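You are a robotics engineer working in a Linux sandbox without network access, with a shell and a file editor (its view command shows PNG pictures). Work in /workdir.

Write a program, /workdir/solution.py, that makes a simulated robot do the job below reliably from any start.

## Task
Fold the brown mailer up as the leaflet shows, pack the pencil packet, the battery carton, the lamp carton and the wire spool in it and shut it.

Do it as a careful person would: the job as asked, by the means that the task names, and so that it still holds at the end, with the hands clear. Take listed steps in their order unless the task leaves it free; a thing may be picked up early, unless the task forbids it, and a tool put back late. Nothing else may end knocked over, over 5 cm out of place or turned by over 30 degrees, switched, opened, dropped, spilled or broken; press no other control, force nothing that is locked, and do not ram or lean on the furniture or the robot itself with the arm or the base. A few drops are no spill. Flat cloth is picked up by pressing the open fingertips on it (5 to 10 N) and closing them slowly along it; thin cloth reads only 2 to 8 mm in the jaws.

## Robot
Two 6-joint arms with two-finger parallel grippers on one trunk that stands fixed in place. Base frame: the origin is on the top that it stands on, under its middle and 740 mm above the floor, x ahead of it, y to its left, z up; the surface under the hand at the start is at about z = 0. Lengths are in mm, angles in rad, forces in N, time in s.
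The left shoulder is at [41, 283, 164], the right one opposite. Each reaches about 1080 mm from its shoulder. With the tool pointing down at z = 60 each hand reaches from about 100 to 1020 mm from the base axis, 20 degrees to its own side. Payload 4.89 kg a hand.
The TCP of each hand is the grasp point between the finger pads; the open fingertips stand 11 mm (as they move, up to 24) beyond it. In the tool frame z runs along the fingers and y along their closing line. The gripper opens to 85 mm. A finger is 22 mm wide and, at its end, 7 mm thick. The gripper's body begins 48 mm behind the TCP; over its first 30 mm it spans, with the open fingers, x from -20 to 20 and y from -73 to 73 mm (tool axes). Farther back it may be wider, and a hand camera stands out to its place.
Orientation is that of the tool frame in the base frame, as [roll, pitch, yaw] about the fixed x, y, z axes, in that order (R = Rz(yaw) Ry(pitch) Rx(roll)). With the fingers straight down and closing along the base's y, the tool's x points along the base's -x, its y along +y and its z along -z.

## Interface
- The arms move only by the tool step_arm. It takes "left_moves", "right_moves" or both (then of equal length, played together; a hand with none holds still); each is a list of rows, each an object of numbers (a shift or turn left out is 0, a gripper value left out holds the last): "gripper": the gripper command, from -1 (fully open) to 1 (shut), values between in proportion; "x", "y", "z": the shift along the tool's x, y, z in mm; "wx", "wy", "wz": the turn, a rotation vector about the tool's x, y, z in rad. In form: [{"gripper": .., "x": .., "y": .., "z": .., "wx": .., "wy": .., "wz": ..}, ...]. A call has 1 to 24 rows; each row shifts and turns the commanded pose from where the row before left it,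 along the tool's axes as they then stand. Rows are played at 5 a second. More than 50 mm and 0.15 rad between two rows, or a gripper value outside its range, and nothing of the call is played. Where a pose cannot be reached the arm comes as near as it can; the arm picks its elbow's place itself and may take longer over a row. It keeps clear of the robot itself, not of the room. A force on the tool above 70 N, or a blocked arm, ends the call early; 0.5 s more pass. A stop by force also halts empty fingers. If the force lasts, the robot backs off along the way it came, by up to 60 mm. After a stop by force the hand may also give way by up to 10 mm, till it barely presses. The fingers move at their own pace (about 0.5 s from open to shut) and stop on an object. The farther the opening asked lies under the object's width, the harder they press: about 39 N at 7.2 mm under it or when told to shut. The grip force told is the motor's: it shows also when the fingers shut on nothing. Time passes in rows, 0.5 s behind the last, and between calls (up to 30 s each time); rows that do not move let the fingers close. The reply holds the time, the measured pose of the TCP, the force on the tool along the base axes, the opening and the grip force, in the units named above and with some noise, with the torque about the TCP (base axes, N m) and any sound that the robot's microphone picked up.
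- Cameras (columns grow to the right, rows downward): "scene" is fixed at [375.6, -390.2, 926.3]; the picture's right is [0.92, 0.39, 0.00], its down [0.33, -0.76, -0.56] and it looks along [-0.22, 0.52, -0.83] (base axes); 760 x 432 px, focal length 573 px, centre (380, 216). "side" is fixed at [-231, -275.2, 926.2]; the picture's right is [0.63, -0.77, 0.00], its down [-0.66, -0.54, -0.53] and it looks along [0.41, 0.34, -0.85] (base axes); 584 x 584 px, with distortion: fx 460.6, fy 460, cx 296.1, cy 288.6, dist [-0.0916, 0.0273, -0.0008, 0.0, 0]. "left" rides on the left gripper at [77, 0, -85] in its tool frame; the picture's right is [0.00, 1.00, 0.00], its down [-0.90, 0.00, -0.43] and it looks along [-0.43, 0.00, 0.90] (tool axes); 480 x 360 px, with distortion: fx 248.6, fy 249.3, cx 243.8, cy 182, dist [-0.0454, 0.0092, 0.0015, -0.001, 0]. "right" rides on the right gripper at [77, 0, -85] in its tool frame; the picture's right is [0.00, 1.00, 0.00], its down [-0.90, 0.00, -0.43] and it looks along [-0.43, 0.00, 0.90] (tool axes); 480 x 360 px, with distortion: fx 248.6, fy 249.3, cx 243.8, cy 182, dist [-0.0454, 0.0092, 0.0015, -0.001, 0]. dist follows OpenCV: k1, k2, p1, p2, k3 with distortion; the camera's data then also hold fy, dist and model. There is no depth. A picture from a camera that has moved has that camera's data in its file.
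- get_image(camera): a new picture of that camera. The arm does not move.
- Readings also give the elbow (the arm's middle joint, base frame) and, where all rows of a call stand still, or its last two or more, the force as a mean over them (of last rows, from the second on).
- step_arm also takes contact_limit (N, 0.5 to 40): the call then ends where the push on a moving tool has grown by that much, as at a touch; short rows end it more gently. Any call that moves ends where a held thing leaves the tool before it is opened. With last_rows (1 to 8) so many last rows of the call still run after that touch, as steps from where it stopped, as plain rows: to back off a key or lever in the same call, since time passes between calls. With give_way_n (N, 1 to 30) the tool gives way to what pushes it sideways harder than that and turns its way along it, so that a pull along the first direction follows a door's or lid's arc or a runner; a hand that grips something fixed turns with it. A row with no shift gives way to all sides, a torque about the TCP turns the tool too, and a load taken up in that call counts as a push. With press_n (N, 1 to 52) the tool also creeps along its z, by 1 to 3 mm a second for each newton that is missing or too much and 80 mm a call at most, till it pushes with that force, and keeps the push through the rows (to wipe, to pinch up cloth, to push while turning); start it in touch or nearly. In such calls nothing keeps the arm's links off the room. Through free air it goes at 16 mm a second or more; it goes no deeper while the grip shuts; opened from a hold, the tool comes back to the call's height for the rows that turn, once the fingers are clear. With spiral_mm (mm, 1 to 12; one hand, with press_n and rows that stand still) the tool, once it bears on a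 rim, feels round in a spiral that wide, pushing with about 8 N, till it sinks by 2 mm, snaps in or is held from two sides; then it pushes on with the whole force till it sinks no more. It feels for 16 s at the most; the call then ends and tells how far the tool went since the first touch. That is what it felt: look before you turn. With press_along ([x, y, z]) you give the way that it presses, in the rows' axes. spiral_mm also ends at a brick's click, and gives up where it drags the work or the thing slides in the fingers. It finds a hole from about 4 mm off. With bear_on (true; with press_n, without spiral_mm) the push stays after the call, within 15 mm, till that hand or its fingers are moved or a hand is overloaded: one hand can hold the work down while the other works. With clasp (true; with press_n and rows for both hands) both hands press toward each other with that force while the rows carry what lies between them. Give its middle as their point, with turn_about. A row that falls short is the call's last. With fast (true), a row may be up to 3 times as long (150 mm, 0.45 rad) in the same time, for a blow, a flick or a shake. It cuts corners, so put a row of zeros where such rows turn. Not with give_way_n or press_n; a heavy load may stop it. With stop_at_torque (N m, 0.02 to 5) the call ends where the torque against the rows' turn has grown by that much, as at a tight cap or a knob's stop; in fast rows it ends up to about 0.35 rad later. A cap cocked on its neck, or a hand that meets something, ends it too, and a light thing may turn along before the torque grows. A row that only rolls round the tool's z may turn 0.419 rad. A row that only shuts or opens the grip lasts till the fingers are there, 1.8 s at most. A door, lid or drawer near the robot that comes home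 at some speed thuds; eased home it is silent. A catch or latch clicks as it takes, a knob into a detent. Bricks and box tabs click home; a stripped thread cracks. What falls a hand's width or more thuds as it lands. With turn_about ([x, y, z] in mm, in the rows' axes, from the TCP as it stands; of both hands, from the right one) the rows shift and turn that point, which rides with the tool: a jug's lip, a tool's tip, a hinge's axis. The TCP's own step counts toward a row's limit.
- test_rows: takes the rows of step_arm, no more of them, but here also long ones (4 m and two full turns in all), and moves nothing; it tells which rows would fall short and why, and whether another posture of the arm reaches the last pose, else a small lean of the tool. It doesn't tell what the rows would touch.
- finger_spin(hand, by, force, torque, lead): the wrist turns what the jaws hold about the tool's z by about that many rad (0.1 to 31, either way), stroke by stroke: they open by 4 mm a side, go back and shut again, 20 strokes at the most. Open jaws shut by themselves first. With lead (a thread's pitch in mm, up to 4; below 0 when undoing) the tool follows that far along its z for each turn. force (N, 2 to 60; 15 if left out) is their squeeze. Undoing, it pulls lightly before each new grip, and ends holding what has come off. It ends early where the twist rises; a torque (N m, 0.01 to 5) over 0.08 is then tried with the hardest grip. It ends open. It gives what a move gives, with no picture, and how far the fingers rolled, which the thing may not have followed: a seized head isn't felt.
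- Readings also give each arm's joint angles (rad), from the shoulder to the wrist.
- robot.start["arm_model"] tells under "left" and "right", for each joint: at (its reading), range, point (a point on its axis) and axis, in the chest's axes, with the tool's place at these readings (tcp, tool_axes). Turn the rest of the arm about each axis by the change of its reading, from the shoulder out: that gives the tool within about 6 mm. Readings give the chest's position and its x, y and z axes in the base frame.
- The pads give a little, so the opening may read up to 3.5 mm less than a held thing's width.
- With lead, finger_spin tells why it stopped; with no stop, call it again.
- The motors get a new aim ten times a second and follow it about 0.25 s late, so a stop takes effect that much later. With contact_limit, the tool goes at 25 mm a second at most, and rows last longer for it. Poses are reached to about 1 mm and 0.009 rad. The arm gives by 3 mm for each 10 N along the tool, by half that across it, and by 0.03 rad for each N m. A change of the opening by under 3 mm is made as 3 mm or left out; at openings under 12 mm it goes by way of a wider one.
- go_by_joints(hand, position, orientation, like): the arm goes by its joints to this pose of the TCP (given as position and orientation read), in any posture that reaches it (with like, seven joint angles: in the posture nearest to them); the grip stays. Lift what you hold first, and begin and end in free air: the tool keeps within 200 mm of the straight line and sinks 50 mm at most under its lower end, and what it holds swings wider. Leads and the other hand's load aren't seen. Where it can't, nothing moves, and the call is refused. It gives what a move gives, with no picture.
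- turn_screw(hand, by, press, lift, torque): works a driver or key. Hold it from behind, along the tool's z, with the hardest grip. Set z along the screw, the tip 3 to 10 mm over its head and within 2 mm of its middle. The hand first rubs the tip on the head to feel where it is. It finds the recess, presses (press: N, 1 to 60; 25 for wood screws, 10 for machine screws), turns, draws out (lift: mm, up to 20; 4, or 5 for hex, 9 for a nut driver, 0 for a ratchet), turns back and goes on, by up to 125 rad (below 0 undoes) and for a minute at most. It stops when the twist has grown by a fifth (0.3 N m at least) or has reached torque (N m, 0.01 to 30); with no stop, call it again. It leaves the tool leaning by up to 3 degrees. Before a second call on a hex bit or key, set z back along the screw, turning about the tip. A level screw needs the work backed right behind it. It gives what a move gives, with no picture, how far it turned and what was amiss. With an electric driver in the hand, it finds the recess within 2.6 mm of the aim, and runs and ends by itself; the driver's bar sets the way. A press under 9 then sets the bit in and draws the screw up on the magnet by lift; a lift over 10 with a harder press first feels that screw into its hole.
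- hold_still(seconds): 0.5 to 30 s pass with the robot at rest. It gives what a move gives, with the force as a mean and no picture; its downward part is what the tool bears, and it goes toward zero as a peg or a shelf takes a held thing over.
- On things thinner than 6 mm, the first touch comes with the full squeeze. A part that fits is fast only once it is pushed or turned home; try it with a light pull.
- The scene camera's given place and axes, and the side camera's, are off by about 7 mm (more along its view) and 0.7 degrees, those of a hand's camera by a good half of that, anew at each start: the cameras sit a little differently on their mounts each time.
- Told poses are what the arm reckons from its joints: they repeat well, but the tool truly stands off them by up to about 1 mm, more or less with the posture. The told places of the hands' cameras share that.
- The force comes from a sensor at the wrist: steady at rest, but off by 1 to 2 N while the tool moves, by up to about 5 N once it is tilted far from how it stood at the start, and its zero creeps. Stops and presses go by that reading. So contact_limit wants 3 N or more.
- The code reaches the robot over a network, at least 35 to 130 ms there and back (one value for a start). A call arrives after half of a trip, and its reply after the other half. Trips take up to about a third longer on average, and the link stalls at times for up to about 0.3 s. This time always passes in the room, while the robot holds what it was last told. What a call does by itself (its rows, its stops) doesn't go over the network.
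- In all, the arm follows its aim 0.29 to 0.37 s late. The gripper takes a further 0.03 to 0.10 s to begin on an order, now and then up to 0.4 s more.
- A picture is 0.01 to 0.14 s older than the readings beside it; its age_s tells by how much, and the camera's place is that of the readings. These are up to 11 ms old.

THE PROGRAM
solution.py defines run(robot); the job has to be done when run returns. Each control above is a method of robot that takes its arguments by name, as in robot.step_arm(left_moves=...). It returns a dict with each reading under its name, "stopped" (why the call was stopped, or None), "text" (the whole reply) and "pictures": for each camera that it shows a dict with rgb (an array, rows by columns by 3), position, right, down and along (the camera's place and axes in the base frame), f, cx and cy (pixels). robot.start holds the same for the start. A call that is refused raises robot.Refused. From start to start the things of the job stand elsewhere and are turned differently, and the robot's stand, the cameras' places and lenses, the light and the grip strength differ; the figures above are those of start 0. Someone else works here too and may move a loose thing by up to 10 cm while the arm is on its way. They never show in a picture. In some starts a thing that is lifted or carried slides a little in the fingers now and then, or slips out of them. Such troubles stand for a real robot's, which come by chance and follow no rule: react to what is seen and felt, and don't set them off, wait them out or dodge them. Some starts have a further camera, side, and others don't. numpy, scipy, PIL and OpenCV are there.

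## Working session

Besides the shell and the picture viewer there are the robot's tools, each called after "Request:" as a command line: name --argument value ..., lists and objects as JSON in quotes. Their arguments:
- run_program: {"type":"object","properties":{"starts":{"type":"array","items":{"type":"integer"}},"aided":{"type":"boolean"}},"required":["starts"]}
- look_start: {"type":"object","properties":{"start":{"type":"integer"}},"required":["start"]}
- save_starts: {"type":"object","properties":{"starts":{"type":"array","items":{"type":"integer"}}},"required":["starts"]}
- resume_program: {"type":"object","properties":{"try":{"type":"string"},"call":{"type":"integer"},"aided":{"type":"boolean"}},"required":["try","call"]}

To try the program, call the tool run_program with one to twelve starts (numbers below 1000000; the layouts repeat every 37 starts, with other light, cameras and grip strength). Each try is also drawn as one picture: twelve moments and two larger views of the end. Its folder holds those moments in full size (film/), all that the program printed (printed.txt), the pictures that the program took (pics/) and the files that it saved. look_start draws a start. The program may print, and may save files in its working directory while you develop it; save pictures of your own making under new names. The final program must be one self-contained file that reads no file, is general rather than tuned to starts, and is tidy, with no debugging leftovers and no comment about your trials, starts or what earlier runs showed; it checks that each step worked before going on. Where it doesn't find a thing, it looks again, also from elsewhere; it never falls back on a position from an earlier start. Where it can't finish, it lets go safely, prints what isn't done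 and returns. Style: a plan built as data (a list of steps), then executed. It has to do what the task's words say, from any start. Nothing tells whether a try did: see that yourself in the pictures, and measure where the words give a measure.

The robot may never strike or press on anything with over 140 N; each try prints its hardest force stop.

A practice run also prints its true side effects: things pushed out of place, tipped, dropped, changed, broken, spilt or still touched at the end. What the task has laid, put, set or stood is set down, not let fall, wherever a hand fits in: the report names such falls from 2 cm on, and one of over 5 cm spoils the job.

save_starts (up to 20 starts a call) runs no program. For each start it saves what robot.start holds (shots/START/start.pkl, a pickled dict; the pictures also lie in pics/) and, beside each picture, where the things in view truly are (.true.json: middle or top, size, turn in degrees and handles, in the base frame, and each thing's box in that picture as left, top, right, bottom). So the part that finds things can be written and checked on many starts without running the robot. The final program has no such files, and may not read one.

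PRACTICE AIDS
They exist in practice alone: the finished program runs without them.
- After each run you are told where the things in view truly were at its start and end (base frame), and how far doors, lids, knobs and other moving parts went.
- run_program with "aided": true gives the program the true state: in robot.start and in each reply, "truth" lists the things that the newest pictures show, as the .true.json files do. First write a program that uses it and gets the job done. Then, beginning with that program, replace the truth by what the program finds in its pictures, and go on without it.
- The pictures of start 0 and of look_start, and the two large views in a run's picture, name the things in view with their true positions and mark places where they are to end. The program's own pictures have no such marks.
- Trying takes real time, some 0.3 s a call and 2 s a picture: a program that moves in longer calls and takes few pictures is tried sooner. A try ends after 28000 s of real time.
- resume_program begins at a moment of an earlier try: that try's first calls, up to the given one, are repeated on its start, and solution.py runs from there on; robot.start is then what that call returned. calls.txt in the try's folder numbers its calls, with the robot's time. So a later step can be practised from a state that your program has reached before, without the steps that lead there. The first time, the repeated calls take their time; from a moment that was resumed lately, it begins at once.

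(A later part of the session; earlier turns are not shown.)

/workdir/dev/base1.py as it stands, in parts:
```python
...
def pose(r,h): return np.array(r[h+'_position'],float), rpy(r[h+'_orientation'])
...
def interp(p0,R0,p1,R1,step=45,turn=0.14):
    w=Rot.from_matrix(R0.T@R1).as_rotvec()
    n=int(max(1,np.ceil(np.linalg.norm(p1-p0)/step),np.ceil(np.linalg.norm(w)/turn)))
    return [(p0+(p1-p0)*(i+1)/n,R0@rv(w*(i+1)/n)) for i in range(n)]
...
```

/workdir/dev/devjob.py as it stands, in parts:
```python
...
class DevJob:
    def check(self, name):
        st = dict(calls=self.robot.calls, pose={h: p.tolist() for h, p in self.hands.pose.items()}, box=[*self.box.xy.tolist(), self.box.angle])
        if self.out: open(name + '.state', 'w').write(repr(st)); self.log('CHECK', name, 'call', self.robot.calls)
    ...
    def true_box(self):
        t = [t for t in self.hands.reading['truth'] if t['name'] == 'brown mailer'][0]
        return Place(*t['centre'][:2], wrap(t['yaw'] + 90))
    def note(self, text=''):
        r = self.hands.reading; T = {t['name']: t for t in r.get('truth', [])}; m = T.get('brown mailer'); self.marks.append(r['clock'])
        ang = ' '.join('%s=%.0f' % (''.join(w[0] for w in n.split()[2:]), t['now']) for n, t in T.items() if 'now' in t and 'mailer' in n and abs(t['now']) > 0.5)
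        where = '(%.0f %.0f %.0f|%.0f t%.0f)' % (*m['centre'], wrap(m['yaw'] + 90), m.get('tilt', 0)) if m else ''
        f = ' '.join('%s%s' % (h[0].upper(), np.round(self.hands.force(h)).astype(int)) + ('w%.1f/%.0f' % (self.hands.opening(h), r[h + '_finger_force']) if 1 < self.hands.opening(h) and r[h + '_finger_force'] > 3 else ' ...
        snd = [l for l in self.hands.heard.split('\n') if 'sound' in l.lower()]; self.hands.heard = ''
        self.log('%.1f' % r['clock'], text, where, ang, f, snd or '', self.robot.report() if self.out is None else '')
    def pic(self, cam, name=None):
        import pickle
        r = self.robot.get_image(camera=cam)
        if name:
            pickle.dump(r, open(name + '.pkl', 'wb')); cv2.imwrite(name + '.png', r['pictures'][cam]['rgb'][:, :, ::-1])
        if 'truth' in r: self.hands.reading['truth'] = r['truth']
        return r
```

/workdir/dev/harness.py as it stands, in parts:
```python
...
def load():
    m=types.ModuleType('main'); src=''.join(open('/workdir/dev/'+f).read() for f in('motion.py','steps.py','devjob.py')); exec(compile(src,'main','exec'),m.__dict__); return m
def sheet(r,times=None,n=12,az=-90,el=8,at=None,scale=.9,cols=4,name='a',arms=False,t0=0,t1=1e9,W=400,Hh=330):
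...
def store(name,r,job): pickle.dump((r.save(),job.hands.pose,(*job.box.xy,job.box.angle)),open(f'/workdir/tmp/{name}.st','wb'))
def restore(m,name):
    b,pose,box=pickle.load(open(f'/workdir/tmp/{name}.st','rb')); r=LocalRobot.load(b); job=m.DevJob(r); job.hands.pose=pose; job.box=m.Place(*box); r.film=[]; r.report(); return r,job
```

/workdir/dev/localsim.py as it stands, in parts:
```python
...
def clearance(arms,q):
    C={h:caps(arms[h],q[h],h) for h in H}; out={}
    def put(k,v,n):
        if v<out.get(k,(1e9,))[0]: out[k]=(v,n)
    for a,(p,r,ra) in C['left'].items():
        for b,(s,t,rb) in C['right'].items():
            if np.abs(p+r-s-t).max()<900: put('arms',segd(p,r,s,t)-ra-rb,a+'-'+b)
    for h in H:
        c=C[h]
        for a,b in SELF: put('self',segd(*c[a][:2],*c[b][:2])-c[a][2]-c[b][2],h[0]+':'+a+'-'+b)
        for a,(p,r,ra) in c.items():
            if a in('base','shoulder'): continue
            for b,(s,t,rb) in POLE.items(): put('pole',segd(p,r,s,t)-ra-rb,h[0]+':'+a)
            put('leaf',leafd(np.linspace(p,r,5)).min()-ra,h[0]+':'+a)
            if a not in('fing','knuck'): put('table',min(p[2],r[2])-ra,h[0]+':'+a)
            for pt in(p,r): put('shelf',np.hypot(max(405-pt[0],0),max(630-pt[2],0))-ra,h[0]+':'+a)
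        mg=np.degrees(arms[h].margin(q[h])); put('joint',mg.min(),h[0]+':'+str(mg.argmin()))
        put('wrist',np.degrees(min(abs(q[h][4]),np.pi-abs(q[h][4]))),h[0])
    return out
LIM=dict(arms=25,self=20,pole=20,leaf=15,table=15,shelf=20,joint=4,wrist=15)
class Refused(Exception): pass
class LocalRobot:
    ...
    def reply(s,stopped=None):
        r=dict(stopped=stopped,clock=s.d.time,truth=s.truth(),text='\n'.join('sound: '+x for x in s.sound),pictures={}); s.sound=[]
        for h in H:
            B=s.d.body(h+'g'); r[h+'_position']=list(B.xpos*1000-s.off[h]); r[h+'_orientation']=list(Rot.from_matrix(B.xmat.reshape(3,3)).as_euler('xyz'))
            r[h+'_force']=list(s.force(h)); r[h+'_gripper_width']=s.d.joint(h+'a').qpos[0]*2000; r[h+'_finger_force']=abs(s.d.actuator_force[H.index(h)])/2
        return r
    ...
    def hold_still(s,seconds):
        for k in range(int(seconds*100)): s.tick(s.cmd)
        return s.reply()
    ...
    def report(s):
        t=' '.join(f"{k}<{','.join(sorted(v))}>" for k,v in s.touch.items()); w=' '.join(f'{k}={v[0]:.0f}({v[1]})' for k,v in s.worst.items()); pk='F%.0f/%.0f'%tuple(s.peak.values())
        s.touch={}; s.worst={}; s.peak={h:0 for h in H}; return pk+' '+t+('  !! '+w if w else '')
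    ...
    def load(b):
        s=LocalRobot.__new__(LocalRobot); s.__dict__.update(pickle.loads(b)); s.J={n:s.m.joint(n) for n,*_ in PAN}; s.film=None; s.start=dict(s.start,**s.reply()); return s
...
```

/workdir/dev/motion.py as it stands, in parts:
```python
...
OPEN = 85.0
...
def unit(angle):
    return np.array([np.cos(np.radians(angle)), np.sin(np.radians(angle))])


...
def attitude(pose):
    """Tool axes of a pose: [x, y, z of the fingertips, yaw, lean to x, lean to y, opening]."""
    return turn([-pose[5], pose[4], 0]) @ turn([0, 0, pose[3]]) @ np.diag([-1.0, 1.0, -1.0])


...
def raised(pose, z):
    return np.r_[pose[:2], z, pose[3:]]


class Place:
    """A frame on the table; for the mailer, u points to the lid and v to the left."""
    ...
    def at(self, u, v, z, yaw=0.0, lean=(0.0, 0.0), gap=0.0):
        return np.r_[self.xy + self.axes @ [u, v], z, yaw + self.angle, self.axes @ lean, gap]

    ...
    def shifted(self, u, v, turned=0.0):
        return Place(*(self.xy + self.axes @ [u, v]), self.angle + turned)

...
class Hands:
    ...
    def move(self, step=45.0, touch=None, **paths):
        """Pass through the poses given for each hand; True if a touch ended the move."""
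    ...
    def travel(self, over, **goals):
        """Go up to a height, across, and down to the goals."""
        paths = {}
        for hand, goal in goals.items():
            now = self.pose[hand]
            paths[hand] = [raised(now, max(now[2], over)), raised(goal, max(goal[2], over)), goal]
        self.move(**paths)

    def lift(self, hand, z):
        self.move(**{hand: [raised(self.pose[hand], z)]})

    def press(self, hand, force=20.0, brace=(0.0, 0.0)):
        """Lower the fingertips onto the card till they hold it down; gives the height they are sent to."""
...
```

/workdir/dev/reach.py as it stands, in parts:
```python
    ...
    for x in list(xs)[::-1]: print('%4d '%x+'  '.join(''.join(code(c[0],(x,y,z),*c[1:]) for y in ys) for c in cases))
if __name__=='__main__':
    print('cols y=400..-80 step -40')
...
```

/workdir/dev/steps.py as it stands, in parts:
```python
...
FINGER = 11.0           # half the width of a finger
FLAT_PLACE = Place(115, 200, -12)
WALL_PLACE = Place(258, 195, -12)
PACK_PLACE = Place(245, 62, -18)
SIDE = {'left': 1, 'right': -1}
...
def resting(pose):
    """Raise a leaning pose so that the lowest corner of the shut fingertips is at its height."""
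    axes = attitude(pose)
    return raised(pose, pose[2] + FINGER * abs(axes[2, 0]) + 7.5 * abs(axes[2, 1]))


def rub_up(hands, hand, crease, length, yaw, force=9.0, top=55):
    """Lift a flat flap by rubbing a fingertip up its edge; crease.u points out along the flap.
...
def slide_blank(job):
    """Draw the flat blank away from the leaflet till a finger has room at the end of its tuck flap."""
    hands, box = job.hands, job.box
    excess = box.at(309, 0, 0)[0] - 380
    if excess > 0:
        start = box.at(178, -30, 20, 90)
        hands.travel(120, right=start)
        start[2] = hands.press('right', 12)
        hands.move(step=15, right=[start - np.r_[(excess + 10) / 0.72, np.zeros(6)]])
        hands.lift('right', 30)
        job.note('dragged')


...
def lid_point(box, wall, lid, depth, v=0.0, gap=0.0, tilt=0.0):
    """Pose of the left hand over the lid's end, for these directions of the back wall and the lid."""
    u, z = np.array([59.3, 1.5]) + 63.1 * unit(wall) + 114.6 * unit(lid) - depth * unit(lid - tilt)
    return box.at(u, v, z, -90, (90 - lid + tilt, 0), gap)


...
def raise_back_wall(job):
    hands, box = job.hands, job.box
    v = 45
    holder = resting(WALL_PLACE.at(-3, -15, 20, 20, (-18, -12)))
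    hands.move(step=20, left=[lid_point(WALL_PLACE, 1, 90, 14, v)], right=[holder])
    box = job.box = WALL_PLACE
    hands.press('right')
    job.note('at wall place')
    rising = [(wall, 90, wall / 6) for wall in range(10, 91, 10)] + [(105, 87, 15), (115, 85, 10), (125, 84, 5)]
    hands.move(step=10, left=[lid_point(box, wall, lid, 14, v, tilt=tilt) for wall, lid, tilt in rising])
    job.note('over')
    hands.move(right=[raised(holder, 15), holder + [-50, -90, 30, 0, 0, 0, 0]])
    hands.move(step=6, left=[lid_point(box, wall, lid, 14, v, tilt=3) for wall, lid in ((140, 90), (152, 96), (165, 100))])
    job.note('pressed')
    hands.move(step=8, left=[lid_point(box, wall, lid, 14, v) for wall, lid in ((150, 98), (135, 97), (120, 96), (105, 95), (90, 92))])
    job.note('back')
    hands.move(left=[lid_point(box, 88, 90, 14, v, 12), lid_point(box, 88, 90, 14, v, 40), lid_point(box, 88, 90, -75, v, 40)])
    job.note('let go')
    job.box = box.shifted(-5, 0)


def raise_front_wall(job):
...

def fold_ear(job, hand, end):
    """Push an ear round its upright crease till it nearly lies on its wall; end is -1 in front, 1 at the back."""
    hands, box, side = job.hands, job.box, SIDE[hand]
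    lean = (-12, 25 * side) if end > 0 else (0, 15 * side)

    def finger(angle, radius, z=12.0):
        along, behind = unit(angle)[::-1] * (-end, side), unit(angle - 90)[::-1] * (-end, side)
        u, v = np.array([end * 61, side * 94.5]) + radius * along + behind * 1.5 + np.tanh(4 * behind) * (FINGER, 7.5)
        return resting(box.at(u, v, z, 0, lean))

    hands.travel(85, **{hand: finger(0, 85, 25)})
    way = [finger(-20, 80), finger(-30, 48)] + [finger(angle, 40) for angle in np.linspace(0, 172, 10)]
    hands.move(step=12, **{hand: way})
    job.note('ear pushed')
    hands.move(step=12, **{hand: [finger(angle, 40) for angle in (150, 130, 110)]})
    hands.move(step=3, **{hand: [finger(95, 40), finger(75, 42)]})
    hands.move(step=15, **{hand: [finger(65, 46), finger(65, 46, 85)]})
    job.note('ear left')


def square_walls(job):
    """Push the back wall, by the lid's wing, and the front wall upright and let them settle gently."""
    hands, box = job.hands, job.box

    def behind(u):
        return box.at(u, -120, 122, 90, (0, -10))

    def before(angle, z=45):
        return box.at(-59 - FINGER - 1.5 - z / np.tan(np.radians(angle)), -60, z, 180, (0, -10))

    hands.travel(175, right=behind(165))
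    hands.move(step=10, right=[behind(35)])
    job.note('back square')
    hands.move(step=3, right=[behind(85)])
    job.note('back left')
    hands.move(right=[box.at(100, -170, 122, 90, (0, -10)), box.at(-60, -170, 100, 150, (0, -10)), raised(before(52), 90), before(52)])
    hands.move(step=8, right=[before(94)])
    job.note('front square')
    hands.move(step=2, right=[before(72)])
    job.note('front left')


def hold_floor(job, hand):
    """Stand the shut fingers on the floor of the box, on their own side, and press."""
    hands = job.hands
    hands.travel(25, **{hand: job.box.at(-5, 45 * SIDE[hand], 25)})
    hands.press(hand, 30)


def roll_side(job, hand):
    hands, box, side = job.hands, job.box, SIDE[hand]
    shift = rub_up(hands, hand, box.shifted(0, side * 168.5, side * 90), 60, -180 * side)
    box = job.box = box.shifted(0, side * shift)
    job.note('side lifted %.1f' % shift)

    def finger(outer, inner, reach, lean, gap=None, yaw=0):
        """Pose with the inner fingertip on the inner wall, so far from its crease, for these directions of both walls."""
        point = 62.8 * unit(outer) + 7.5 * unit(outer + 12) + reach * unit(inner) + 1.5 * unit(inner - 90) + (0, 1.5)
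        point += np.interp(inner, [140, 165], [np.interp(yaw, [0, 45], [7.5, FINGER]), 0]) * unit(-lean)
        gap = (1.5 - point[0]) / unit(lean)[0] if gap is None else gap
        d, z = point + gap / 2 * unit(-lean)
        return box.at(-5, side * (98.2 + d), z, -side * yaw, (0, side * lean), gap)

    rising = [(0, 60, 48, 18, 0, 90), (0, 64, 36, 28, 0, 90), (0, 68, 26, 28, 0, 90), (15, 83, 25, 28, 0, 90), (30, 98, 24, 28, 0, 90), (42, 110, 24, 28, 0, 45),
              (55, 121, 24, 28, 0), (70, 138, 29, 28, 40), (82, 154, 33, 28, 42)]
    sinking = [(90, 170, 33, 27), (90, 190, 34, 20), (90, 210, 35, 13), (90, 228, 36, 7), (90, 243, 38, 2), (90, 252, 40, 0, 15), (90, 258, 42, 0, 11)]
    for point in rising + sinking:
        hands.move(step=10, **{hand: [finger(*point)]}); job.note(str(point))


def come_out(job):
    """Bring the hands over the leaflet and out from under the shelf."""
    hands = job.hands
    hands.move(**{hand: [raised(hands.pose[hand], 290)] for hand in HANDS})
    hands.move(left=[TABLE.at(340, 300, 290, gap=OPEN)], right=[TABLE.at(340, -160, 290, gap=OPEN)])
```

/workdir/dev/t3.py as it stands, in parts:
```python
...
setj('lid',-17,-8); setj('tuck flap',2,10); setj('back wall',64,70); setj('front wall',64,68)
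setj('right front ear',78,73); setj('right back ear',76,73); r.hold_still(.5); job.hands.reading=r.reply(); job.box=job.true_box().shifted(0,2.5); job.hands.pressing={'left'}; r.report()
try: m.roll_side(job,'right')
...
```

```bash
cd /workdir/dev
python3 - <<'E'
s=open('steps.py').read()
s=s.replace("((140, 90), (152, 96), (165, 100))","((140, 84), (152, 84), (163, 84))")
s=s.replace("((150, 98), (135, 97), (120, 96), (105, 95), (90, 92))","((150, 82), (135, 79), (120, 75), (105, 70), (88, 62))")
s=s.replace("lid_point(box, 88, 90, 14, v, 12), lid_point(box, 88, 90, 14, v, 40), lid_point(box, 88, 90, -75, v, 40)","lid_point(box, 88, 62, 14, v, 30), lid_point(box, 88, 62, 14, v, 60), lid_point(box, 88, 62, -75, v, 60)")
a=s.index('def fold_ear'); b=s.index('def come_out')
s=s[:a]+'''def hold_floor(job, hand):
    """Stand the shut fingers on the floor of the box, on their own side, and press."""
    hands = job.hands
    hands.travel(95, **{hand: job.box.at(-2, 42 * SIDE[hand], 25)})
    hands.press(hand, 30)


def fold_ear(job, hand, end):
    """Push an ear round its upright crease till it nearly lies on its wall; end is -1 in front, 1 at the back."""
    hands, box, side = job.hands, job.box, SIDE[hand]

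    def finger(angle, radius, z=28.0):
        along, behind = unit(angle)[::-1] * (-end, side), unit(angle - 90)[::-1] * (-end, side)
        u, v = np.array([end * 71, side * 94.5]) + radius * along + behind * 1.5 + np.tanh(4 * behind) * (FINGER, 7.5)
        if end > 0:
            return resting(box.at(u, v, z, 0, (-12, 15 * side)))
        if hand == 'left':
            return resting(box.at(u, v, z, -90, (np.interp(angle, [0, 150], [27, 8]), 0)))
        return resting(box.at(u, v, z, 0, (0, -15)))

    hands.travel(95, **{hand: finger(0, 85, 35)})
    way = [finger(-20, 80), finger(-35, 48)] + [finger(angle, 40) for angle in np.linspace(0, 172, 10)]
    hands.move(step=12, **{hand: way})
    job.note('ear pushed')
    hands.move(step=12, **{hand: [finger(angle, 40) for angle in (150, 130, 110, 90)] + [finger(65, 46), finger(55, 50, 95)]})
    job.note('ear left')


def rolling(box, side, outer, inner, reach, lean, gap=None, yaw=0):
    """Pose with the inner fingertip on the inner wall, so far from its crease, for these directions of both walls."""
    point = 62.8 * unit(outer) + 7.5 * unit(outer + 12) + reach * unit(inner) + 1.5 * unit(inner - 90) + (0, 1.5)
    point += np.interp(inner, [140, 165], [np.interp(yaw, [0, 45], [7.5, FINGER]), 0]) * unit(-lean)
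    gap = (1.5 - point[0]) / unit(lean)[0] if gap is None else gap
    d, z = point + gap / 2 * unit(-lean)
    return box.at(0, side * (98.2 + d), z, -side * yaw, (0, side * lean), gap)


def raise_side(job, hand):
    hands, box, side = job.hands, job.box, SIDE[hand]
    shift = rub_up(hands, hand, box.shifted(0, side * 168.5, side * 90), 60, -180 * side, 8, 45)
    box = job.box = box.shifted(0, side * shift)
    job.note('side lifted %.1f' % shift)
    way = [(0, 52, 58, 12, 0, 90), (0, 58, 48, 22, 0, 90), (0, 64, 36, 28, 0, 90), (0, 68, 26, 28, 0, 90), (15, 83, 25, 28, 0, 90), (30, 98, 24, 28, 0, 90),
           (42, 110, 24, 28, 0, 45), (55, 121, 24, 28, 0), (70, 138, 29, 28, 40), (82, 154, 33, 28, 42), (90, 170, 33, 27), (90, 190, 34, 20)]
    for point in way:
        hands.move(step=10, **{hand: [rolling(box, side, *point)]}); job.note(str(point))


def square_walls(job):
    """Draw the two left ears together with the open fingertips, which stands both walls upright, and bear on them."""
    hands, box = job.hands, job.box

    def tips(gap, clear):
        return box.at(0, 96, np.interp(gap, [10, 23, 46, 67, 85], [49.5, 53.5, 61, 65, 67]) + clear, -90, (0, -8), gap)

    hands.move(left=[raised(hands.pose['left'], 90), tips(OPEN, 25)])
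    hands.move(step=5, left=[tips(OPEN, 5), tips(OPEN, -5)])
    job.note('landed')
    for gaps in np.split(np.linspace(81, 13, 18), 3):
        hands.move(left=[tips(gap, -5) for gap in gaps])
        job.note('drawn')
    hands.pressing.add('left')


def sink_side(job, hand):
    hands, box, side = job.hands, job.box, SIDE[hand]
    for point in [(90, 210, 35, 13), (90, 228, 36, 7), (90, 243, 38, 2), (90, 252, 40, 0, 16), (90, 258, 42, 0, 12), (90, 260, 46, 0, 9), (90, 260, 51, 0, 9), (90, 260, 56, 0, 9)]:
        hands.move(step=10, **{hand: [rolling(box, side, *point)]}); job.note(str(point))


'''+s[b:]
open('steps.py','w').write(s)
s=open('localsim.py').read()
s=s.replace("        put('wrist',","        put('elbow',np.degrees(2.76-abs(q[h][2])),h[0])\n        put('wrist',").replace("LIM=dict(","LIM=dict(elbow=1.5,")
open('localsim.py','w').write(s)
E
cat > t4.py <<'E'
from harness import *
def setj(r,n,th,s,broken=True):
    i=list(r.J).index(n); r.d.qpos[r.adr[i]]=np.radians(th); r.m.qpos_spring[r.adr[i]]=np.radians(s); r.smax[i]=max(s,r.smax[i]); r.broken[i]=broken
if __name__=='__main__':
    m=load(); r=LocalRobot(258,195,-12); job=m.DevJob(r); job.box=job.true_box(); r.film=[]
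    job.hands.travel(340,left=job.box.at(12,12,250,0),right=job.box.at(-90,-110,100,180))
    for a in (('lid',-17,-8),('tuck flap',2,10),('back wall',70,70),('front wall',76,69),('left front ear',-16,-8),('right front ear',-16,-8)): setj(r,*a)
    r.hold_still(.5); job.hands.reading=r.reply(); job.box=job.true_box(); r.report()
    try:
        m.hold_floor(job,'left'); m.fold_ear(job,'right',-1); m.fold_ear(job,'right',1)
        job.hands.travel(120,left=job.box.at(0,150,120)); m.hold_floor(job,'right'); m.fold_ear(job,'left',-1); m.fold_ear(job,'left',1)
        job.hands.travel(120,right=job.box.at(0,-200,120)); m.hold_floor(job,'left'); store('ears',r,job)
    except m.Trouble as e: print('TROUBLE',e); job.note()
E
python3 t4.py | cut -c1-300
```

```text
28.1 ear pushed (258 195 1|-12 t0) fw=65 bw=67 l=-13 tf=8 lfe=-9 rfe=170 L[ 0  0 29] R[ 1 -1  0]  F34/6 base<lpad> right front ear<rbrk,rpad>  !! pole=12(r:cam)
32.0 ear left (258 195 1|-12 t0) fw=65 bw=67 l=-13 tf=8 lfe=-9 rfe=96 L[ 0  0 29] R[0 0 0]  F29/1 base<lpad> right front ear<rbrk,rpad>
40.9 ear pushed (259 196 1|-11 t0) fw=65 bw=52 l=-13 tf=8 lfe=-9 rfe=96 rbe=155 rlw=-2 L[ 4  4 29] R[-1 -1  0]  F30/9 base<lpad> right lid wing<rfol> right back ear<rbrk,rpad>  !! arms=23(knuck-knuck)
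44.8 ear left (259 196 1|-11 t0) fw=65 bw=52 l=-13 tf=8 lfe=-9 rfe=96 rbe=86 rlw=-1 L[ 3  3 29] R[0 0 0]  F30/1 base<lpad> right back ear<rbrk,rpad>  !! arms=23(knuck-knuck)
63.4 ear pushed (259 195 1|-11 t0) fw=58 bw=52 l=-13 tf=8 lfe=165 rfe=95 rbe=86 rlw=-1 L[1 0 0] R[ 0  0 29]  F26/34 base<lpad,rpad> left front ear<lbrk,lpad>  !! arms=11(rear-w3)
67.3 ear left (259 195 1|-11 t0) fw=61 bw=52 l=-13 tf=8 lfe=93 rfe=95 rbe=86 rlw=-1 L[0 0 0] R[ 0  0 29]  F1/29 base<rpad> left front ear<lbrk,lpad>  !! arms=12(rear-w3)
78.4 ear pushed (259 195 1|-11 t0) fw=62 bw=49 l=-15 tf=8 lfe=92 lbe=157 llw=-2 rfe=95 rbe=86 rlw=-1 L[0 1 0] R[ 0  0 29]  F2/29 base<rpad> left back ear<lbrk,lpad> left lid wing<lfol,llnk>  !! elbow=-4(l) joint=2(l:2) self=9(l:w1-base) arms=23(knuck-knuck)
82.3 ear left (259 195 1|-11 t0) fw=62 bw=50 l=-15 tf=8 lfe=92 lbe=88 llw=-1 rfe=95 rbe=86 rlw=-1 L[0 0 0] R[ 0  0 29]  F1/29 base<rpad> left back ear<lbrk,lpad>  !! arms=23(knuck-knuck) joint=2(l:2) elbow=-4(l) self=9(l:w1-base)
```

```bash
cd /workdir/dev; python3 - <<'E'
s=open('steps.py').read()
s=s.replace("WALL_PLACE = Place(258, 195, -12)","WALL_PLACE = Place(266, 192, -14)")
s=s.replace("((140, 84), (152, 84), (163, 84))","((140, 87), (152, 90), (163, 92))")
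s=s.replace("((150, 82), (135, 79), (120, 75), (105, 70), (88, 62))","((150, 90), (135, 87), (120, 83), (105, 78), (85, 68))").replace("box, 88, 62,","box, 85, 68,")
a=s.index('def fold_ear'); b=s.index('def rolling')
s=s[:a]+'''def backed(pose, distance):
    """The pose drawn back along the fingers."""
    return np.r_[pose[:3] - distance * attitude(pose)[:, 2], pose[3:]]


# The lean (along u, outward) of the hand that folds an ear, as it starts and from half way on.
EAR_LEANS = {('right', -1): ((0, 5), (0, 14)), ('right', 1): ((0, 28), (0, 10)), ('left', -1): ((28, 0), (18, 2)), ('left', 1): ((0, 26), (0, 2))}


def fold_ear(job, hand, end):
    """Push an ear round its upright crease till it nearly lies on its wall; end is -1 in front, 1 at the back."""
    hands, box, side = job.hands, job.box, SIDE[hand]
    first, last = np.array(EAR_LEANS[hand, end]) * (1, side)

    def finger(angle):
        along, behind = unit(angle)[::-1] * (-end, side), unit(angle - 90)[::-1] * (-end, side)
        crease = np.array([end * np.interp(angle, [0, 140], [78, 63]), side * 94.5])
        u, v = crease + np.interp(angle, [0, 90], [47, 42]) * along + 11.5 * behind
        late = np.interp(angle, [10, 80], [0, 1])
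        yaw = -90 * side * (1 if (hand, end) == ('left', -1) else 1 - late)
        return box.at(u, v, np.interp(angle, [100, 140], [28, 11]), yaw, first + late * (last - first))

    start = finger(-26)
    hands.travel(110, **{hand: backed(start, 80)})
    hands.move(step=15, **{hand: [start] + [finger(angle) for angle in np.linspace(-5, 172, 11)]})
    job.note('ear pushed')
    hands.move(step=15, **{hand: [finger(angle) for angle in (150, 130, 110, 90, 70)] + [backed(finger(62), 80)]})
    job.note('ear left')


'''+s[b:]
open('steps.py','w').write(s)
s=open('t4.py').read()
s=s.replace("LocalRobot(258,195,-12)","LocalRobot(266,192,-14)").replace("('lid',-17,-8)","('lid',-10,-3)").replace("('back wall',70,70)","('back wall',73,70)")
open('t4.py','w').write(s)
E
python3 t4.py | cut -c1-300
```

```text
25.2 ear pushed (266 192 1|-14 t0) fw=56 bw=70 l=-7 tf=8 lfe=-6 rfe=170 L[-1  1 29] R[ 2 -5  4]  F34/10 base<lpad> right front ear<rbrk,rpad>  !! arms=12(knuck-knuck)
29.1 ear left (266 192 1|-14 t0) fw=60 bw=70 l=-7 tf=8 lfe=-6 rfe=96 L[-1  1 29] R[0 0 0]  F29/6 base<lpad> right front ear<rbrk,rpad>  !! arms=12(knuck-knuck)
39.8 ear pushed (266 192 1|-14 t0) fw=61 bw=50 l=-6 tf=8 lfe=-6 rfe=96 rbe=170 L[ 0  1 29] R[-3 -3  3]  F29/5 base<lpad> right back ear<rbrk,rpad> right lid wing<rrea>  !! arms=10(knuck-knuck)
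43.7 ear left (266 192 1|-14 t0) fw=61 bw=48 l=-7 tf=8 lfe=-6 rfe=96 rbe=96 L[ 0  1 29] R[0 0 0]  F29/4 base<lpad> right back ear<rbrk,rpad>  !! arms=9(knuck-knuck)
60.6 ear pushed (296 109 1|-29 t0) fw=7 bw=59 l=-10 tf=9 rfe=95 rbe=95 L[10 25 -5] R[ -9 -21  33]  F45/43 base<lpad,rpad> left front ear<lbrk,lpad> front wall<lpad,rpad>  !! arms=0(rear-knuck)
64.5 ear left (297 108 1|-32 t0) bw=58 l=-10 tf=9 rfe=95 rbe=94 L[0 0 0] R[ 7 -4 29]  F26/40 front wall<lpad,rpad> left front ear<lpad> base<rpad>  !! arms=1(rear-knuck)
74.2 ear pushed (296 108 1|-32 t0) bw=58 l=-10 tf=9 rfe=94 rbe=94 L[0 0 0] R[ 5 -2 29]  F0/30 base<rpad> front wall<rpad>  !! leaf=-15(l:knuck) arms=1(knuck-knuck)
78.1 ear left (296 108 1|-32 t0) bw=58 l=-10 tf=9 rfe=94 rbe=94 L[0 0 0] R[ 4 -2 29]  F0/30 base<rpad> front wall<rpad>  !! arms=1(knuck-knuck)
```

```bash
cd /workdir/dev; python3 - <<'E'
s=open('steps.py').read()
a=s.index('# The lean (along u'); b=s.index('def rolling')
s=s[:a]+'''def against(box, point, normal, yaw, lean, overlap=30.0):
    """Pose of shut fingers that touch a panel at a point; normal points from the panel to them."""
    pose = box.at(*point, yaw, lean)
    normal = np.r_[box.axes @ normal[:2], normal[2]]
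    x, y, z = attitude(pose).T @ normal
    pose[:3] += normal * (1.5 + FINGER * abs(x) + 7.5 * abs(y) + overlap * max(z, 0))
    return pose


# The yaw and the lean (along u, outward) of the hand that folds an ear: as it starts, and from half way on.
EAR_ATTITUDES = {('right', -1): ((90, 0, 5), (0, 0, 14)), ('right', 1): ((90, 0, 28), (0, 0, 12)),
                 ('left', -1): ((0, 25, 0), (0, 18, 4)), ('left', 1): ((90, 0, 26), (0, 0, 4))}


def fold_ear(job, hand, end):
    """Push an ear round its upright crease till it nearly lies on its wall; end is -1 in front, 1 at the back."""
    hands, box, side = job.hands, job.box, SIDE[hand]
    first, last = np.array(EAR_ATTITUDES[hand, end]) * (-side, 1, side)
    up, inward, out = np.array([[end * 0.34, 0, 0.94], [-end * 0.94, 0, 0.34], [0, side, 0]])

    def finger(angle):
        along, normal = unit(angle) @ [out, inward], unit(angle - 90) @ [out, inward]
        point = (end * 59, side * 94.5, 1.5) + np.interp(angle, [0, 60, 100, 140], [40, 24, 16, 9]) * up + 42 * along
        yaw, *lean = first + np.interp(angle, [10, 80], [0, 1]) * (last - first)
        return against(box, point, normal, yaw, lean, 16)

    start = finger(-26)
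    hands.travel(110, **{hand: backed(start, 70) if end > 0 else start})
    hands.move(step=15, **{hand: [start] + [finger(angle) for angle in np.linspace(-5, 162, 11)]})
    job.note('ear pushed')
    hands.move(step=15, **{hand: [finger(angle) for angle in (145, 128, 110, 90, 68)] + [backed(finger(60), 80)]})
    job.note('ear left')


'''+s[b:]
s=s.replace("job.box.at(-2, 42 * SIDE[hand], 25)","resting(job.box.at(-2, 46 * SIDE[hand], 25, 0, (0, 6 * SIDE[hand])))")
open('steps.py','w').write(s)
E
python3 t4.py | cut -c1-300
```

```text
24.2 ear pushed (266 192 1|-14 t0) fw=74 bw=70 l=-7 tf=8 lfe=-11 rfe=163 L[ 0  1 29] R[ 0 -1  0]  F34/1 base<lpad> right front ear<rbrk,rpad>  !! elbow=1(l) arms=22(knuck-knuck)
27.5 ear left (266 192 1|-14 t0) fw=68 bw=70 l=-7 tf=8 lfe=-11 rfe=91 L[ 0  0 29] R[0 0 0]  F29/1 base<lpad> right front ear<rbrk,rpad>  !! elbow=1(l)
37.8 ear pushed (266 192 1|-14 t0) fw=68 bw=67 l=-14 tf=8 lfe=-11 rfe=91 rbe=160 rlw=-2 L[ 0  0 29] R[-1 -1  0]  F29/11 base<lpad> right back ear<rbrk,rpad> right lid wing<rrea>  !! elbow=1(l) arms=22(knuck-knuck)
41.1 ear left (266 192 1|-14 t0) fw=68 bw=62 l=-14 tf=8 lfe=-11 rfe=91 rbe=90 rlw=-2 L[ 0  0 29] R[0 0 0]  F29/1 base<lpad> right back ear<rbrk,rpad>  !! arms=24(knuck-knuck) elbow=1(l)
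54.8 ear pushed (266 192 1|-14 t0) fw=73 bw=62 l=-14 tf=9 lfe=162 rfe=91 rbe=90 rlw=-1 L[1 1 0] R[ 0 -1 29]  F26/34 base<lpad,rpad> left front ear<lbrk,lpad>  !! self=19(l:cam-shoulder) arms=-9(knuck-knuck)
57.9 ear left (266 192 1|-14 t0) fw=69 bw=62 l=-14 tf=9 lfe=91 rfe=91 rbe=90 rlw=-1 L[0 0 0] R[ 0 -1 29]  F1/29 base<rpad> left front ear<lbrk,lpad>  !! arms=-1(knuck-knuck)
69.0 ear pushed (266 192 1|-14 t0) fw=69 bw=68 l=-12 tf=9 lfe=91 lbe=160 llw=-1 rfe=90 rbe=89 rlw=-1 L[0 1 0] R[ 0  0 29]  F1/29 base<rpad> left back ear<lbrk,lpad> left lid wing<lrea>  !! leaf=-12(l:knuck) arms=12(knuck-knuck)
72.3 ear left (266 192 1|-14 t0) fw=69 bw=63 l=-12 tf=9 lfe=91 lbe=90 llw=-1 rfe=90 rbe=89 rlw=-1 L[0 0 0] R[ 0  0 29]  F1/29 base<rpad> left back ear<lbrk,lpad>  !! arms=13(knuck-knuck)
```

```bash
cd /workdir/dev; python3 - <<'E'
s=open('steps.py').read()
s=s.replace("('right', 1): ((90, 0, 28)","('right', 1): ((90, -10, 28)").replace("('left', 1): ((90, 0, 26)","('left', 1): ((90, -12, 28)")
s=s.replace("resting(job.box.at(-2, 46 * SIDE[hand], 25, 0, (0, 6 * SIDE[hand])))","job.box.at(2, 48 if hand == 'left' else -142, 25)")
open('steps.py','w').write(s)
E
python3 t4.py | cut -c1-300 | grep '!!'
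cat > t5.py <<'E'
from t4 import *
m=load(); r,job=restore(m,'ears')
try: m.raise_side(job,'right'); store('raised',r,job); m.square_walls(job); m.sink_side(job,'right')
except m.Trouble as e: print('TROUBLE',e); job.note()
sheet(r,job.marks[16:20],az=[80,168],el=[8,3],scale=1.3,at=[0,0,70],W=330,Hh=230,cols=4)
E
python3 t5.py | cut -c1-260 | sed 's/tf=[0-9]* //; s/([0-9]* [0-9]* 1|-14 t0)//'
```

```text
24.2 ear pushed (266 192 1|-14 t0) fw=74 bw=70 l=-7 tf=8 lfe=-11 rfe=163 L[ 0  0 29] R[ 0 -1  0]  F34/1 base<lpad> right front ear<rbrk,rpad>  !! arms=23(knuck-knuck)
27.5 ear left (266 192 1|-14 t0) fw=68 bw=70 l=-7 tf=8 lfe=-11 rfe=91 L[ 0  0 29] R[0 0 0]  F29/1 base<lpad> right front ear<rbrk,rpad>  !! arms=25(knuck-knuck)
37.8 ear pushed (266 192 1|-14 t0) fw=68 bw=68 l=-6 tf=8 lfe=-11 rfe=91 rbe=161 L[ 0  0 29] R[-1 -1  0]  F29/1 base<lpad> right back ear<rbrk,rpad>  !! arms=18(knuck-knuck)
41.1 ear left (266 192 1|-14 t0) fw=68 bw=64 l=-6 tf=8 lfe=-11 rfe=91 rbe=90 L[ 0  0 29] R[0 0 0]  F29/1 base<lpad> right back ear<rbrk,rpad>  !! arms=20(knuck-knuck)
55.0 ear pushed (266 192 1|-14 t0) fw=73 bw=63 l=-6 tf=9 lfe=162 rfe=91 rbe=90 L[1 1 0] R[ 0  0 29]  F26/34 base<lpad> right outer wall<rpad> left front ear<lbrk,lpad>  !! self=19(l:cam-shoulder)
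69.4 ear pushed (266 192 1|-14 t0) fw=69 bw=69 l=-6 tf=9 lfe=91 lbe=161 rfe=90 rbe=90 L[0 1 0] R[ 0  0 29]  F4/29 right outer wall<rpad> left back ear<lbrk,lpad> left lid wing<lrea>  !! leaf=7(l:knuck)
90.1 bite 1.7 shift -0.1  fw=69 bw=64 l=-6 lfe=90 lbe=90 rfe=90 rbe=89 L[ 0  0 29] R[ -3 -11   0]  F29/12 base<lpad> table<rpad> right inner wall<rpad>
91.8 rubbed  fw=69 bw=64 l=-6 lfe=90 lbe=90 rfe=90 rbe=89 rwt=11 riw=13 L[ 1  4 29] R[ -3 -12   4]  F30/17 base<lpad> right inner wall<rpad>
93.3 rubbed  fw=69 bw=64 l=-6 lfe=90 lbe=90 rfe=90 rbe=89 rwt=3 riw=44 L[ 1  4 29] R[-1 -3  2]  F30/13 base<lpad> right inner wall<rpad>
93.3 side lifted -0.1  fw=69 bw=64 l=-6 lfe=90 lbe=90 rfe=90 rbe=89 rwt=3 riw=44 L[ 1  4 29] R[-1 -3  2]  F0/0 
94.6 (0, 52, 58, 12, 0, 90)  fw=69 bw=64 l=-6 lfe=90 lbe=90 rfe=90 rbe=89 row=2 rwt=6 riw=44 L[ 1  4 29] R[ 0 -1  0]  F30/3 base<lpad> right inner wall<rpad>
95.7 (0, 58, 48, 22, 0, 90)  fw=69 bw=64 l=-6 lfe=90 lbe=90 rfe=90 rbe=89 row=3 rwt=6 riw=49 L[ 1  4 29] R[ 0 -1  0]  F30/1 base<lpad> right inner wall<rpad>
96.8 (0, 64, 36, 28, 0, 90)  fw=69 bw=64 l=-6 lfe=90 lbe=90 rfe=90 rbe=89 row=5 rwt=6 riw=49 L[ 1  3 29] R[ 0 -1  0]  F30/1 base<lpad> right inner wall<rpad>
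97.9 (0, 68, 26, 28, 0, 90)  fw=69 bw=64 l=-6 lfe=90 lbe=90 rfe=90 rbe=89 row=5 rwt=7 riw=50 L[ 1  3 29] R[ 0 -1  0]  F30/1 base<lpad> right inner wall<rpad>
99.2 (15, 83, 25, 28, 0, 90)  fw=69 bw=64 l=-6 lfe=90 lbe=90 rfe=90 rbe=89 row=19 rwt=7 riw=50 L[ 1  3 29] R[ 0 -1  0]  F29/2 base<lpad> right inner wall<rpad>
100.5 (30, 98, 24, 28, 0, 90)  fw=69 bw=64 l=-6 lfe=90 lbe=90 rfe=90 rbe=89 row=36 rwt=5 riw=46 L[ 1  3 29] R[ 0 -1  0]  F29/2 base<lpad> right inner wall<rpad>
103.0 (42, 110, 24, 28, 0, 45)  fw=69 bw=64 l=-6 lfe=90 lbe=90 rfe=90 rbe=89 row=52 rwt=3 riw=36 L[ 1  3 29] R[-1 -1  0]  F29/1 base<lpad> right inner wall<rpad>
105.5 (55, 121, 24, 28, 0)  fw=69 bw=64 l=-6 lfe=90 lbe=90 rfe=90 rbe=89 row=65 rwt=3 riw=33 L[ 1  2 29] R[0 0 0]  F29/1 base<lpad> right inner wall<rbrk,rpad>
106.4 (70, 138, 29, 28, 40)  fw=69 bw=64 l=-6 lfe=90 lbe=90 rfe=90 rbe=89 row=81 rwt=4 riw=33 L[ 1  2 29] R[ 0 -1  1]  F29/1 base<lpad> right inner wall<rbrk,rpad>
107.7 (82, 154, 33, 28, 42)  fw=69 bw=64 l=-6 lfe=90 lbe=90 rfe=101 rbe=100 row=94 rwt=7 riw=37 L[ 1  2 29] R[ 0 -1  0]  F29/1 base<lpad> right inner wall<rpad>
108.8 (90, 170, 33, 27)  fw=69 bw=62 l=-6 lfe=90 lbe=90 rfe=115 rbe=111 row=100 rwt=10 riw=50 L[ 1  2 29] R[ 0 -1  1]  F29/2 base<lpad> right inner wall<rpad>
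109.9 (90, 190, 34, 20)  fw=68 bw=62 l=-6 lfe=90 lbe=90 rfe=114 rbe=110 row=100 rwt=11 riw=80 L[ 1  2 29] R[ 0 -1  2]  F29/2 base<lpad> right inner wall<rpad>
115.7 landed  fw=68 bw=62 l=-6 lfe=90 lbe=90 rfe=114 rbe=109 row=99 rwt=11 riw=80 L[-2  0 19] R[0 0 2]  F27/2 base<lpad> right inner wall<rpad> left back ear<lpad>
117.6 drawn  fw=68 bw=73 l=-9 lfe=90 lbe=90 rfe=102 rbe=106 row=95 rwt=11 riw=84 L[-6  1 19]w60.4/3 R[ 0 -1  2]  F24/2 left back ear<lpad> right inner wall<rpad>
119.5 drawn  fw=78 bw=83 l=-8 lfe=90 lbe=90 rfe=92 rbe=98 row=91 rwt=11 riw=88 L[-4  1 20]w36.0/5 R[0 0 1]  F20/2 left front ear<lpad> left back ear<lpad> right inner wall<rpad>
121.4 drawn  fw=88 bw=92 l=-11 lfe=90 lbe=89 rfe=92 rbe=90 rlw=-1 row=90 rwt=11 riw=89 L[ 0  0 18]w12.4/3 R[0 0 1]  F19/1 left front ear<lpad> left back ear<lpad> right inner wall<rpad> lid<lcpl>
122.5 (90, 210, 35, 13)  fw=88 bw=92 l=-11 lfe=90 lbe=89 rfe=92 rbe=90 rlw=-1 row=89 rwt=24 riw=96 L[-1  0 19] R[0 0 2]  F19/6 left front ear<lpad> left back ear<lpad> right outer wall<rpad> right inner wall<rpad>
123.6 (90, 228, 36, 7)  fw=88 bw=92 l=-11 lfe=90 lbe=89 rfe=92 rbe=90 rlw=-1 row=90 rwt=40 riw=101 L[-1  0 18]w12.4/3 R[0 0 1]  F19/6 left front ear<lpad> left back ear<lpad> right outer wall<rpad> right inner wall<rpad>
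124.5 (90, 243, 38, 2)  fw=88 bw=92 l=-11 lfe=90 lbe=90 rfe=92 rbe=90 rlw=-1 row=90 rwt=55 riw=104 L[-1  0 18]w12.3/4 R[0 1 1]  F19/6 left front ear<lpad> left back ear<lpad> right outer wall<rpad> right inner wall<rpad>
125.4 (90, 252, 40, 0, 16)  fw=88 bw=92 l=-11 lfe=90 lbe=90 rfe=92 rbe=90 rlw=-1 row=90 rwt=63 riw=106 L[-1  0 18]w12.2/4 R[0 1 1]  F18/5 left front ear<lpad> left back ear<lpad> right outer wall<rpad> right inner wall<rpad>
126.3 (90, 258, 42, 0, 12)  fw=88 bw=92 l=-11 lfe=90 lbe=90 rfe=91 rbe=90 rlw=-1 row=90 rwt=69 riw=108 L[-1  0 18]w12.1/5 R[0 1 1]  F18/5 left front ear<lpad> left back ear<lpad> right outer wall<rpad> right inner wall<rpad>
127.2 (90, 260, 46, 0, 9)  fw=88 bw=92 l=-11 lfe=90 lbe=90 rfe=90 rbe=90 rlw=-1 row=90 rwt=90 riw=90 L[-1  0 18]w12.2/4 R[-2 -7 10]w10.4/8 ['sound: a click'] F18/13 left front ear<lpad> left back ear<lpad> right outer wall<rpad> right in
128.1 (90, 260, 51, 0, 9)  fw=88 bw=92 l=-11 lfe=91 lbe=90 rfe=90 rbe=90 rlw=-1 row=90 rwt=90 riw=90 L[-2  0 18]w12.1/5 R[ -2 -10  11]w10.5/8  F18/15 left front ear<lpad> left back ear<lpad> right outer wall<rpad> right inner wall<rpad>
129.0 (90, 260, 56, 0, 9)  fw=89 bw=92 l=-10 lfe=92 lbe=91 rfe=90 rbe=90 rlw=-1 row=90 rwt=90 riw=90 L[-1  0 18]w12.1/5 R[ -3 -11  11]w10.5/8  F18/16 left front ear<lpad> left back ear<lpad> right outer wall<rpad> right inner wall<rpad>
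```

```bash
cd /workdir/dev; ./mk 022 lid <<'E'
job.pic('side')
raise_back_wall(job); job.pic('side'); job.box=job.true_box(); job.check('back')
raise_front_wall(job); job.check('front')
hold_floor(job,'left'); fold_ear(job,'right',-1); fold_ear(job,'right',1)
hands.travel(120,left=job.box.at(0,90,120)); hold_floor(job,'right'); fold_ear(job,'left',-1); fold_ear(job,'left',1)
hands.lift('right',60); hold_floor(job,'left'); job.check('ears')
raise_side(job,'right'); job.check('raised')
square_walls(job); job.check('square')
sink_side(job,'right'); job.check('rolled')
job.pic('right','a'); job.pic('left','b')
E
```

```text
(no output)
```

Request:
resume_program --try "022_start2" --call 38 --aided true

```text
start 2: the program ran to its end; ended at 127 s after 27 calls; force stops 0; side effects: kit box is still touched; kit box front is still touched; picture: runs/045_start2/film.png
truly, at the start (base frame, mm): brown mailer middle [158.0, 210.0, 2.0], turned -99.0 degrees; pencil packet middle [211.0, -168.0, 13.0], turned -87.0 degrees; brown mailer inside top [162.0, 209.0, 3.0], turned -99.0 degrees; battery carton middle [149.0, -156.0, 14.0], turned -95.0 degrees; lamp carton middle [86.0, -178.0, 13.0], turned -84.0 degrees; wire spool middle [21.0, -159.0, 14.0], turned -90.0 degrees; mailer leaflet middle [551.0, 135.0, 133.0], turned -109.0 degrees; brown mailer tuck flap middle [420.0, 169.0, 2.0], turned to -0.0 degrees (shut 90.0, open 0.0); brown mailer lid middle [335.0, 182.0, 2.0], turned to -0.0 degrees (shut 90.0, open 0.0); brown mailer left lid wing middle [353.0, 291.0, 2.0], turned to 0.0 degrees (shut 90.0, open 0.0); brown mailer right lid wing middle [319.0, 73.0, 2.0], turned to 0.0 degrees (shut 90.0, open 0.0); calculator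 middle [620.0, -475.0, 10.0], turned -102.0 degrees; brown mailer back wall middle [248.0, 196.0, 2.0], turned to -0.0 degrees (shut 90.0, open 0.0); brown mailer left back ear middle [265.0, 316.0, 2.0], turned to 0.0 degrees (shut 90.0, open 0.0); brown mailer right back ear middle [227.0, 76.0, 2.0], turned to 0.0 degrees (shut 90.0, open 0.0); orange t-shirt middle [359.0, -441.0, 39.0], its own corners (two of the hem, then the upper outer ends) [[419.0, -417.0, 5.0], [368.0, -464.0, 5.0], [251.0, -430.0, 5.0], [334.0, -402.0, 5.0]], the middle of its top edge [343.0, -419.0, 80.0], 17% lying open
truly, at the end (base frame, mm): brown mailer middle [262.0, 193.0, 2.0], turned -104.0 degrees; pencil packet middle [211.0, -168.0, 13.0], turned -87.0 degrees; brown mailer inside top [266.0, 192.0, 3.0], turned -104.0 degrees; battery carton middle [149.0, -156.0, 14.0], turned -95.0 degrees; lamp carton middle [86.0, -178.0, 13.0], turned -84.0 degrees; wire spool middle [21.0, -159.0, 14.0], turned -90.0 degrees; brown mailer back wall middle [328.0, 177.0, 32.0], turned to 73.7 degrees (shut 90.0, open 0.0); brown mailer front wall middle [183.0, 212.0, 24.0], turned to 45.5 degrees (shut 90.0, open 0.0); brown mailer right front ear middle [155.0, 94.0, 23.0], turned to 0.2 degrees (shut 90.0, open 0.0); brown mailer left back ear middle [360.0, 294.0, 29.0], turned to -8.0 degrees (shut 90.0, open 0.0); brown mailer left outer wall middle [293.0, 319.0, 2.0], turned to 0.1 degrees (shut 90.0, open 0.0); brown mailer lid middle [363.0, 168.0, 112.0], turned to -12.8 degrees (shut 90.0, open 0.0); brown mailer left front ear middle [213.0, 330.0, 23.0], turned to 0.1 degrees (shut 90.0, open 0.0); brown mailer right back ear middle [302.0, 59.0, 29.0], turned to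 -8.0 degrees (shut 90.0, open 0.0); brown mailer right outer wall middle [231.0, 67.0, 2.0], turned to 0.0 degrees (shut 90.0, open 0.0); brown mailer left wall top middle [301.0, 353.0, 2.0], turned to 0.0 degrees (shut 90.0, open 0.0)
truly, parts that move: brown mailer tuck flap turns from 90 (shut) to 0 (open) degrees: -0 at the start, -3.2 to 14.5 on the way, 14.5 at the end; brown mailer lid turns from 90 (shut) to 0 (open) degrees: -0 at the start, -56.3 to 88.8 on the way, -12.8 at the end; brown mailer left lid wing turns from 90 (shut) to 0 (open) degrees: 0 at the start, 0 to 0.4 on the way, 0.4 at the end; brown mailer right lid wing turns from 90 (shut) to 0 (open) degrees: 0 at the start, 0 to 0.4 on the way, 0.4 at the end; brown mailer back wall turns from 90 (shut) to 0 (open) degrees: -0 at the start, -0 to 146 on the way, 73.7 at the end; brown mailer left back ear turns from 90 (shut) to 0 (open) degrees: 0 at the start, -8 to 0.2 on the way, -8 at the end; brown mailer right back ear turns from 90 (shut) to 0 (open) degrees: 0 at the start, -16.7 to 0.3 on the way, -8 at the end; brown mailer right outer wall turns from 90 (shut) to 0 (open) degrees: 0.2 at the start, 0 to 0.2 on the way, 0 at the end
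```

```bash
cd /workdir; dev/L | sed 's/ t0)/)/'
```

```text
83.0 at wall place (263 193 2|-14) tf=2 l=87 bw=2 L[0 2 2]w3.3/40 R[ 1  0 19]  
88.0 over (263 193 2|-14) tf=-3 bw=122 l=-40 L[2 0 4]w3.3/40 R[ 0  1 19]  
92.3 pressed (257 194 2|-14) l=-56 rbe=-17 bw=146 L[-1  2 43]w2.7/39 R[1 0 0]  
96.7 back (262 193 2|-14) tf=1 l=-13 rbe=-8 bw=81 L[-2  1  0]w2.7/40 R[1 0 0]  
98.9 let go (262 193 2|-14) tf=14 rbe=-8 l=-13 bw=74 L[-1  1  1] R[1 0 0]  
CHECK back call 49
114.4 held (262 193 2|-14) bw=74 lbe=-8 l=-13 rbe=-8 L[ 6  0 37] R[0 0 0]  
123.2 bite 4.6 shift 3.0 (261 193 2|-14) bw=74 lbe=-8 l=-13 rbe=-8 L[ 5  0 37] R[-12   4   3]  
125.0 rubbed (262 193 2|-14) bw=74 fw=21 lbe=-8 l=-13 rbe=-8 L[ 6 -1 37] R[-13   5   0]  
TROUBLE the right hand fell short of its pose ['right hand out of reach, approached as far as the arm can: row 5 (row 5: the arm would meet the other arm; short by 3.0 mm and 0.0 rad)', "right joints allow a turn about the tool's z of: [1.222, -0.175]"]
126.8 trouble (262 193 2|-14) bw=74 fw=46 lbe=-8 l=-13 rbe=-8 L[ 6 -1 37] R[-10   2   5]  
```

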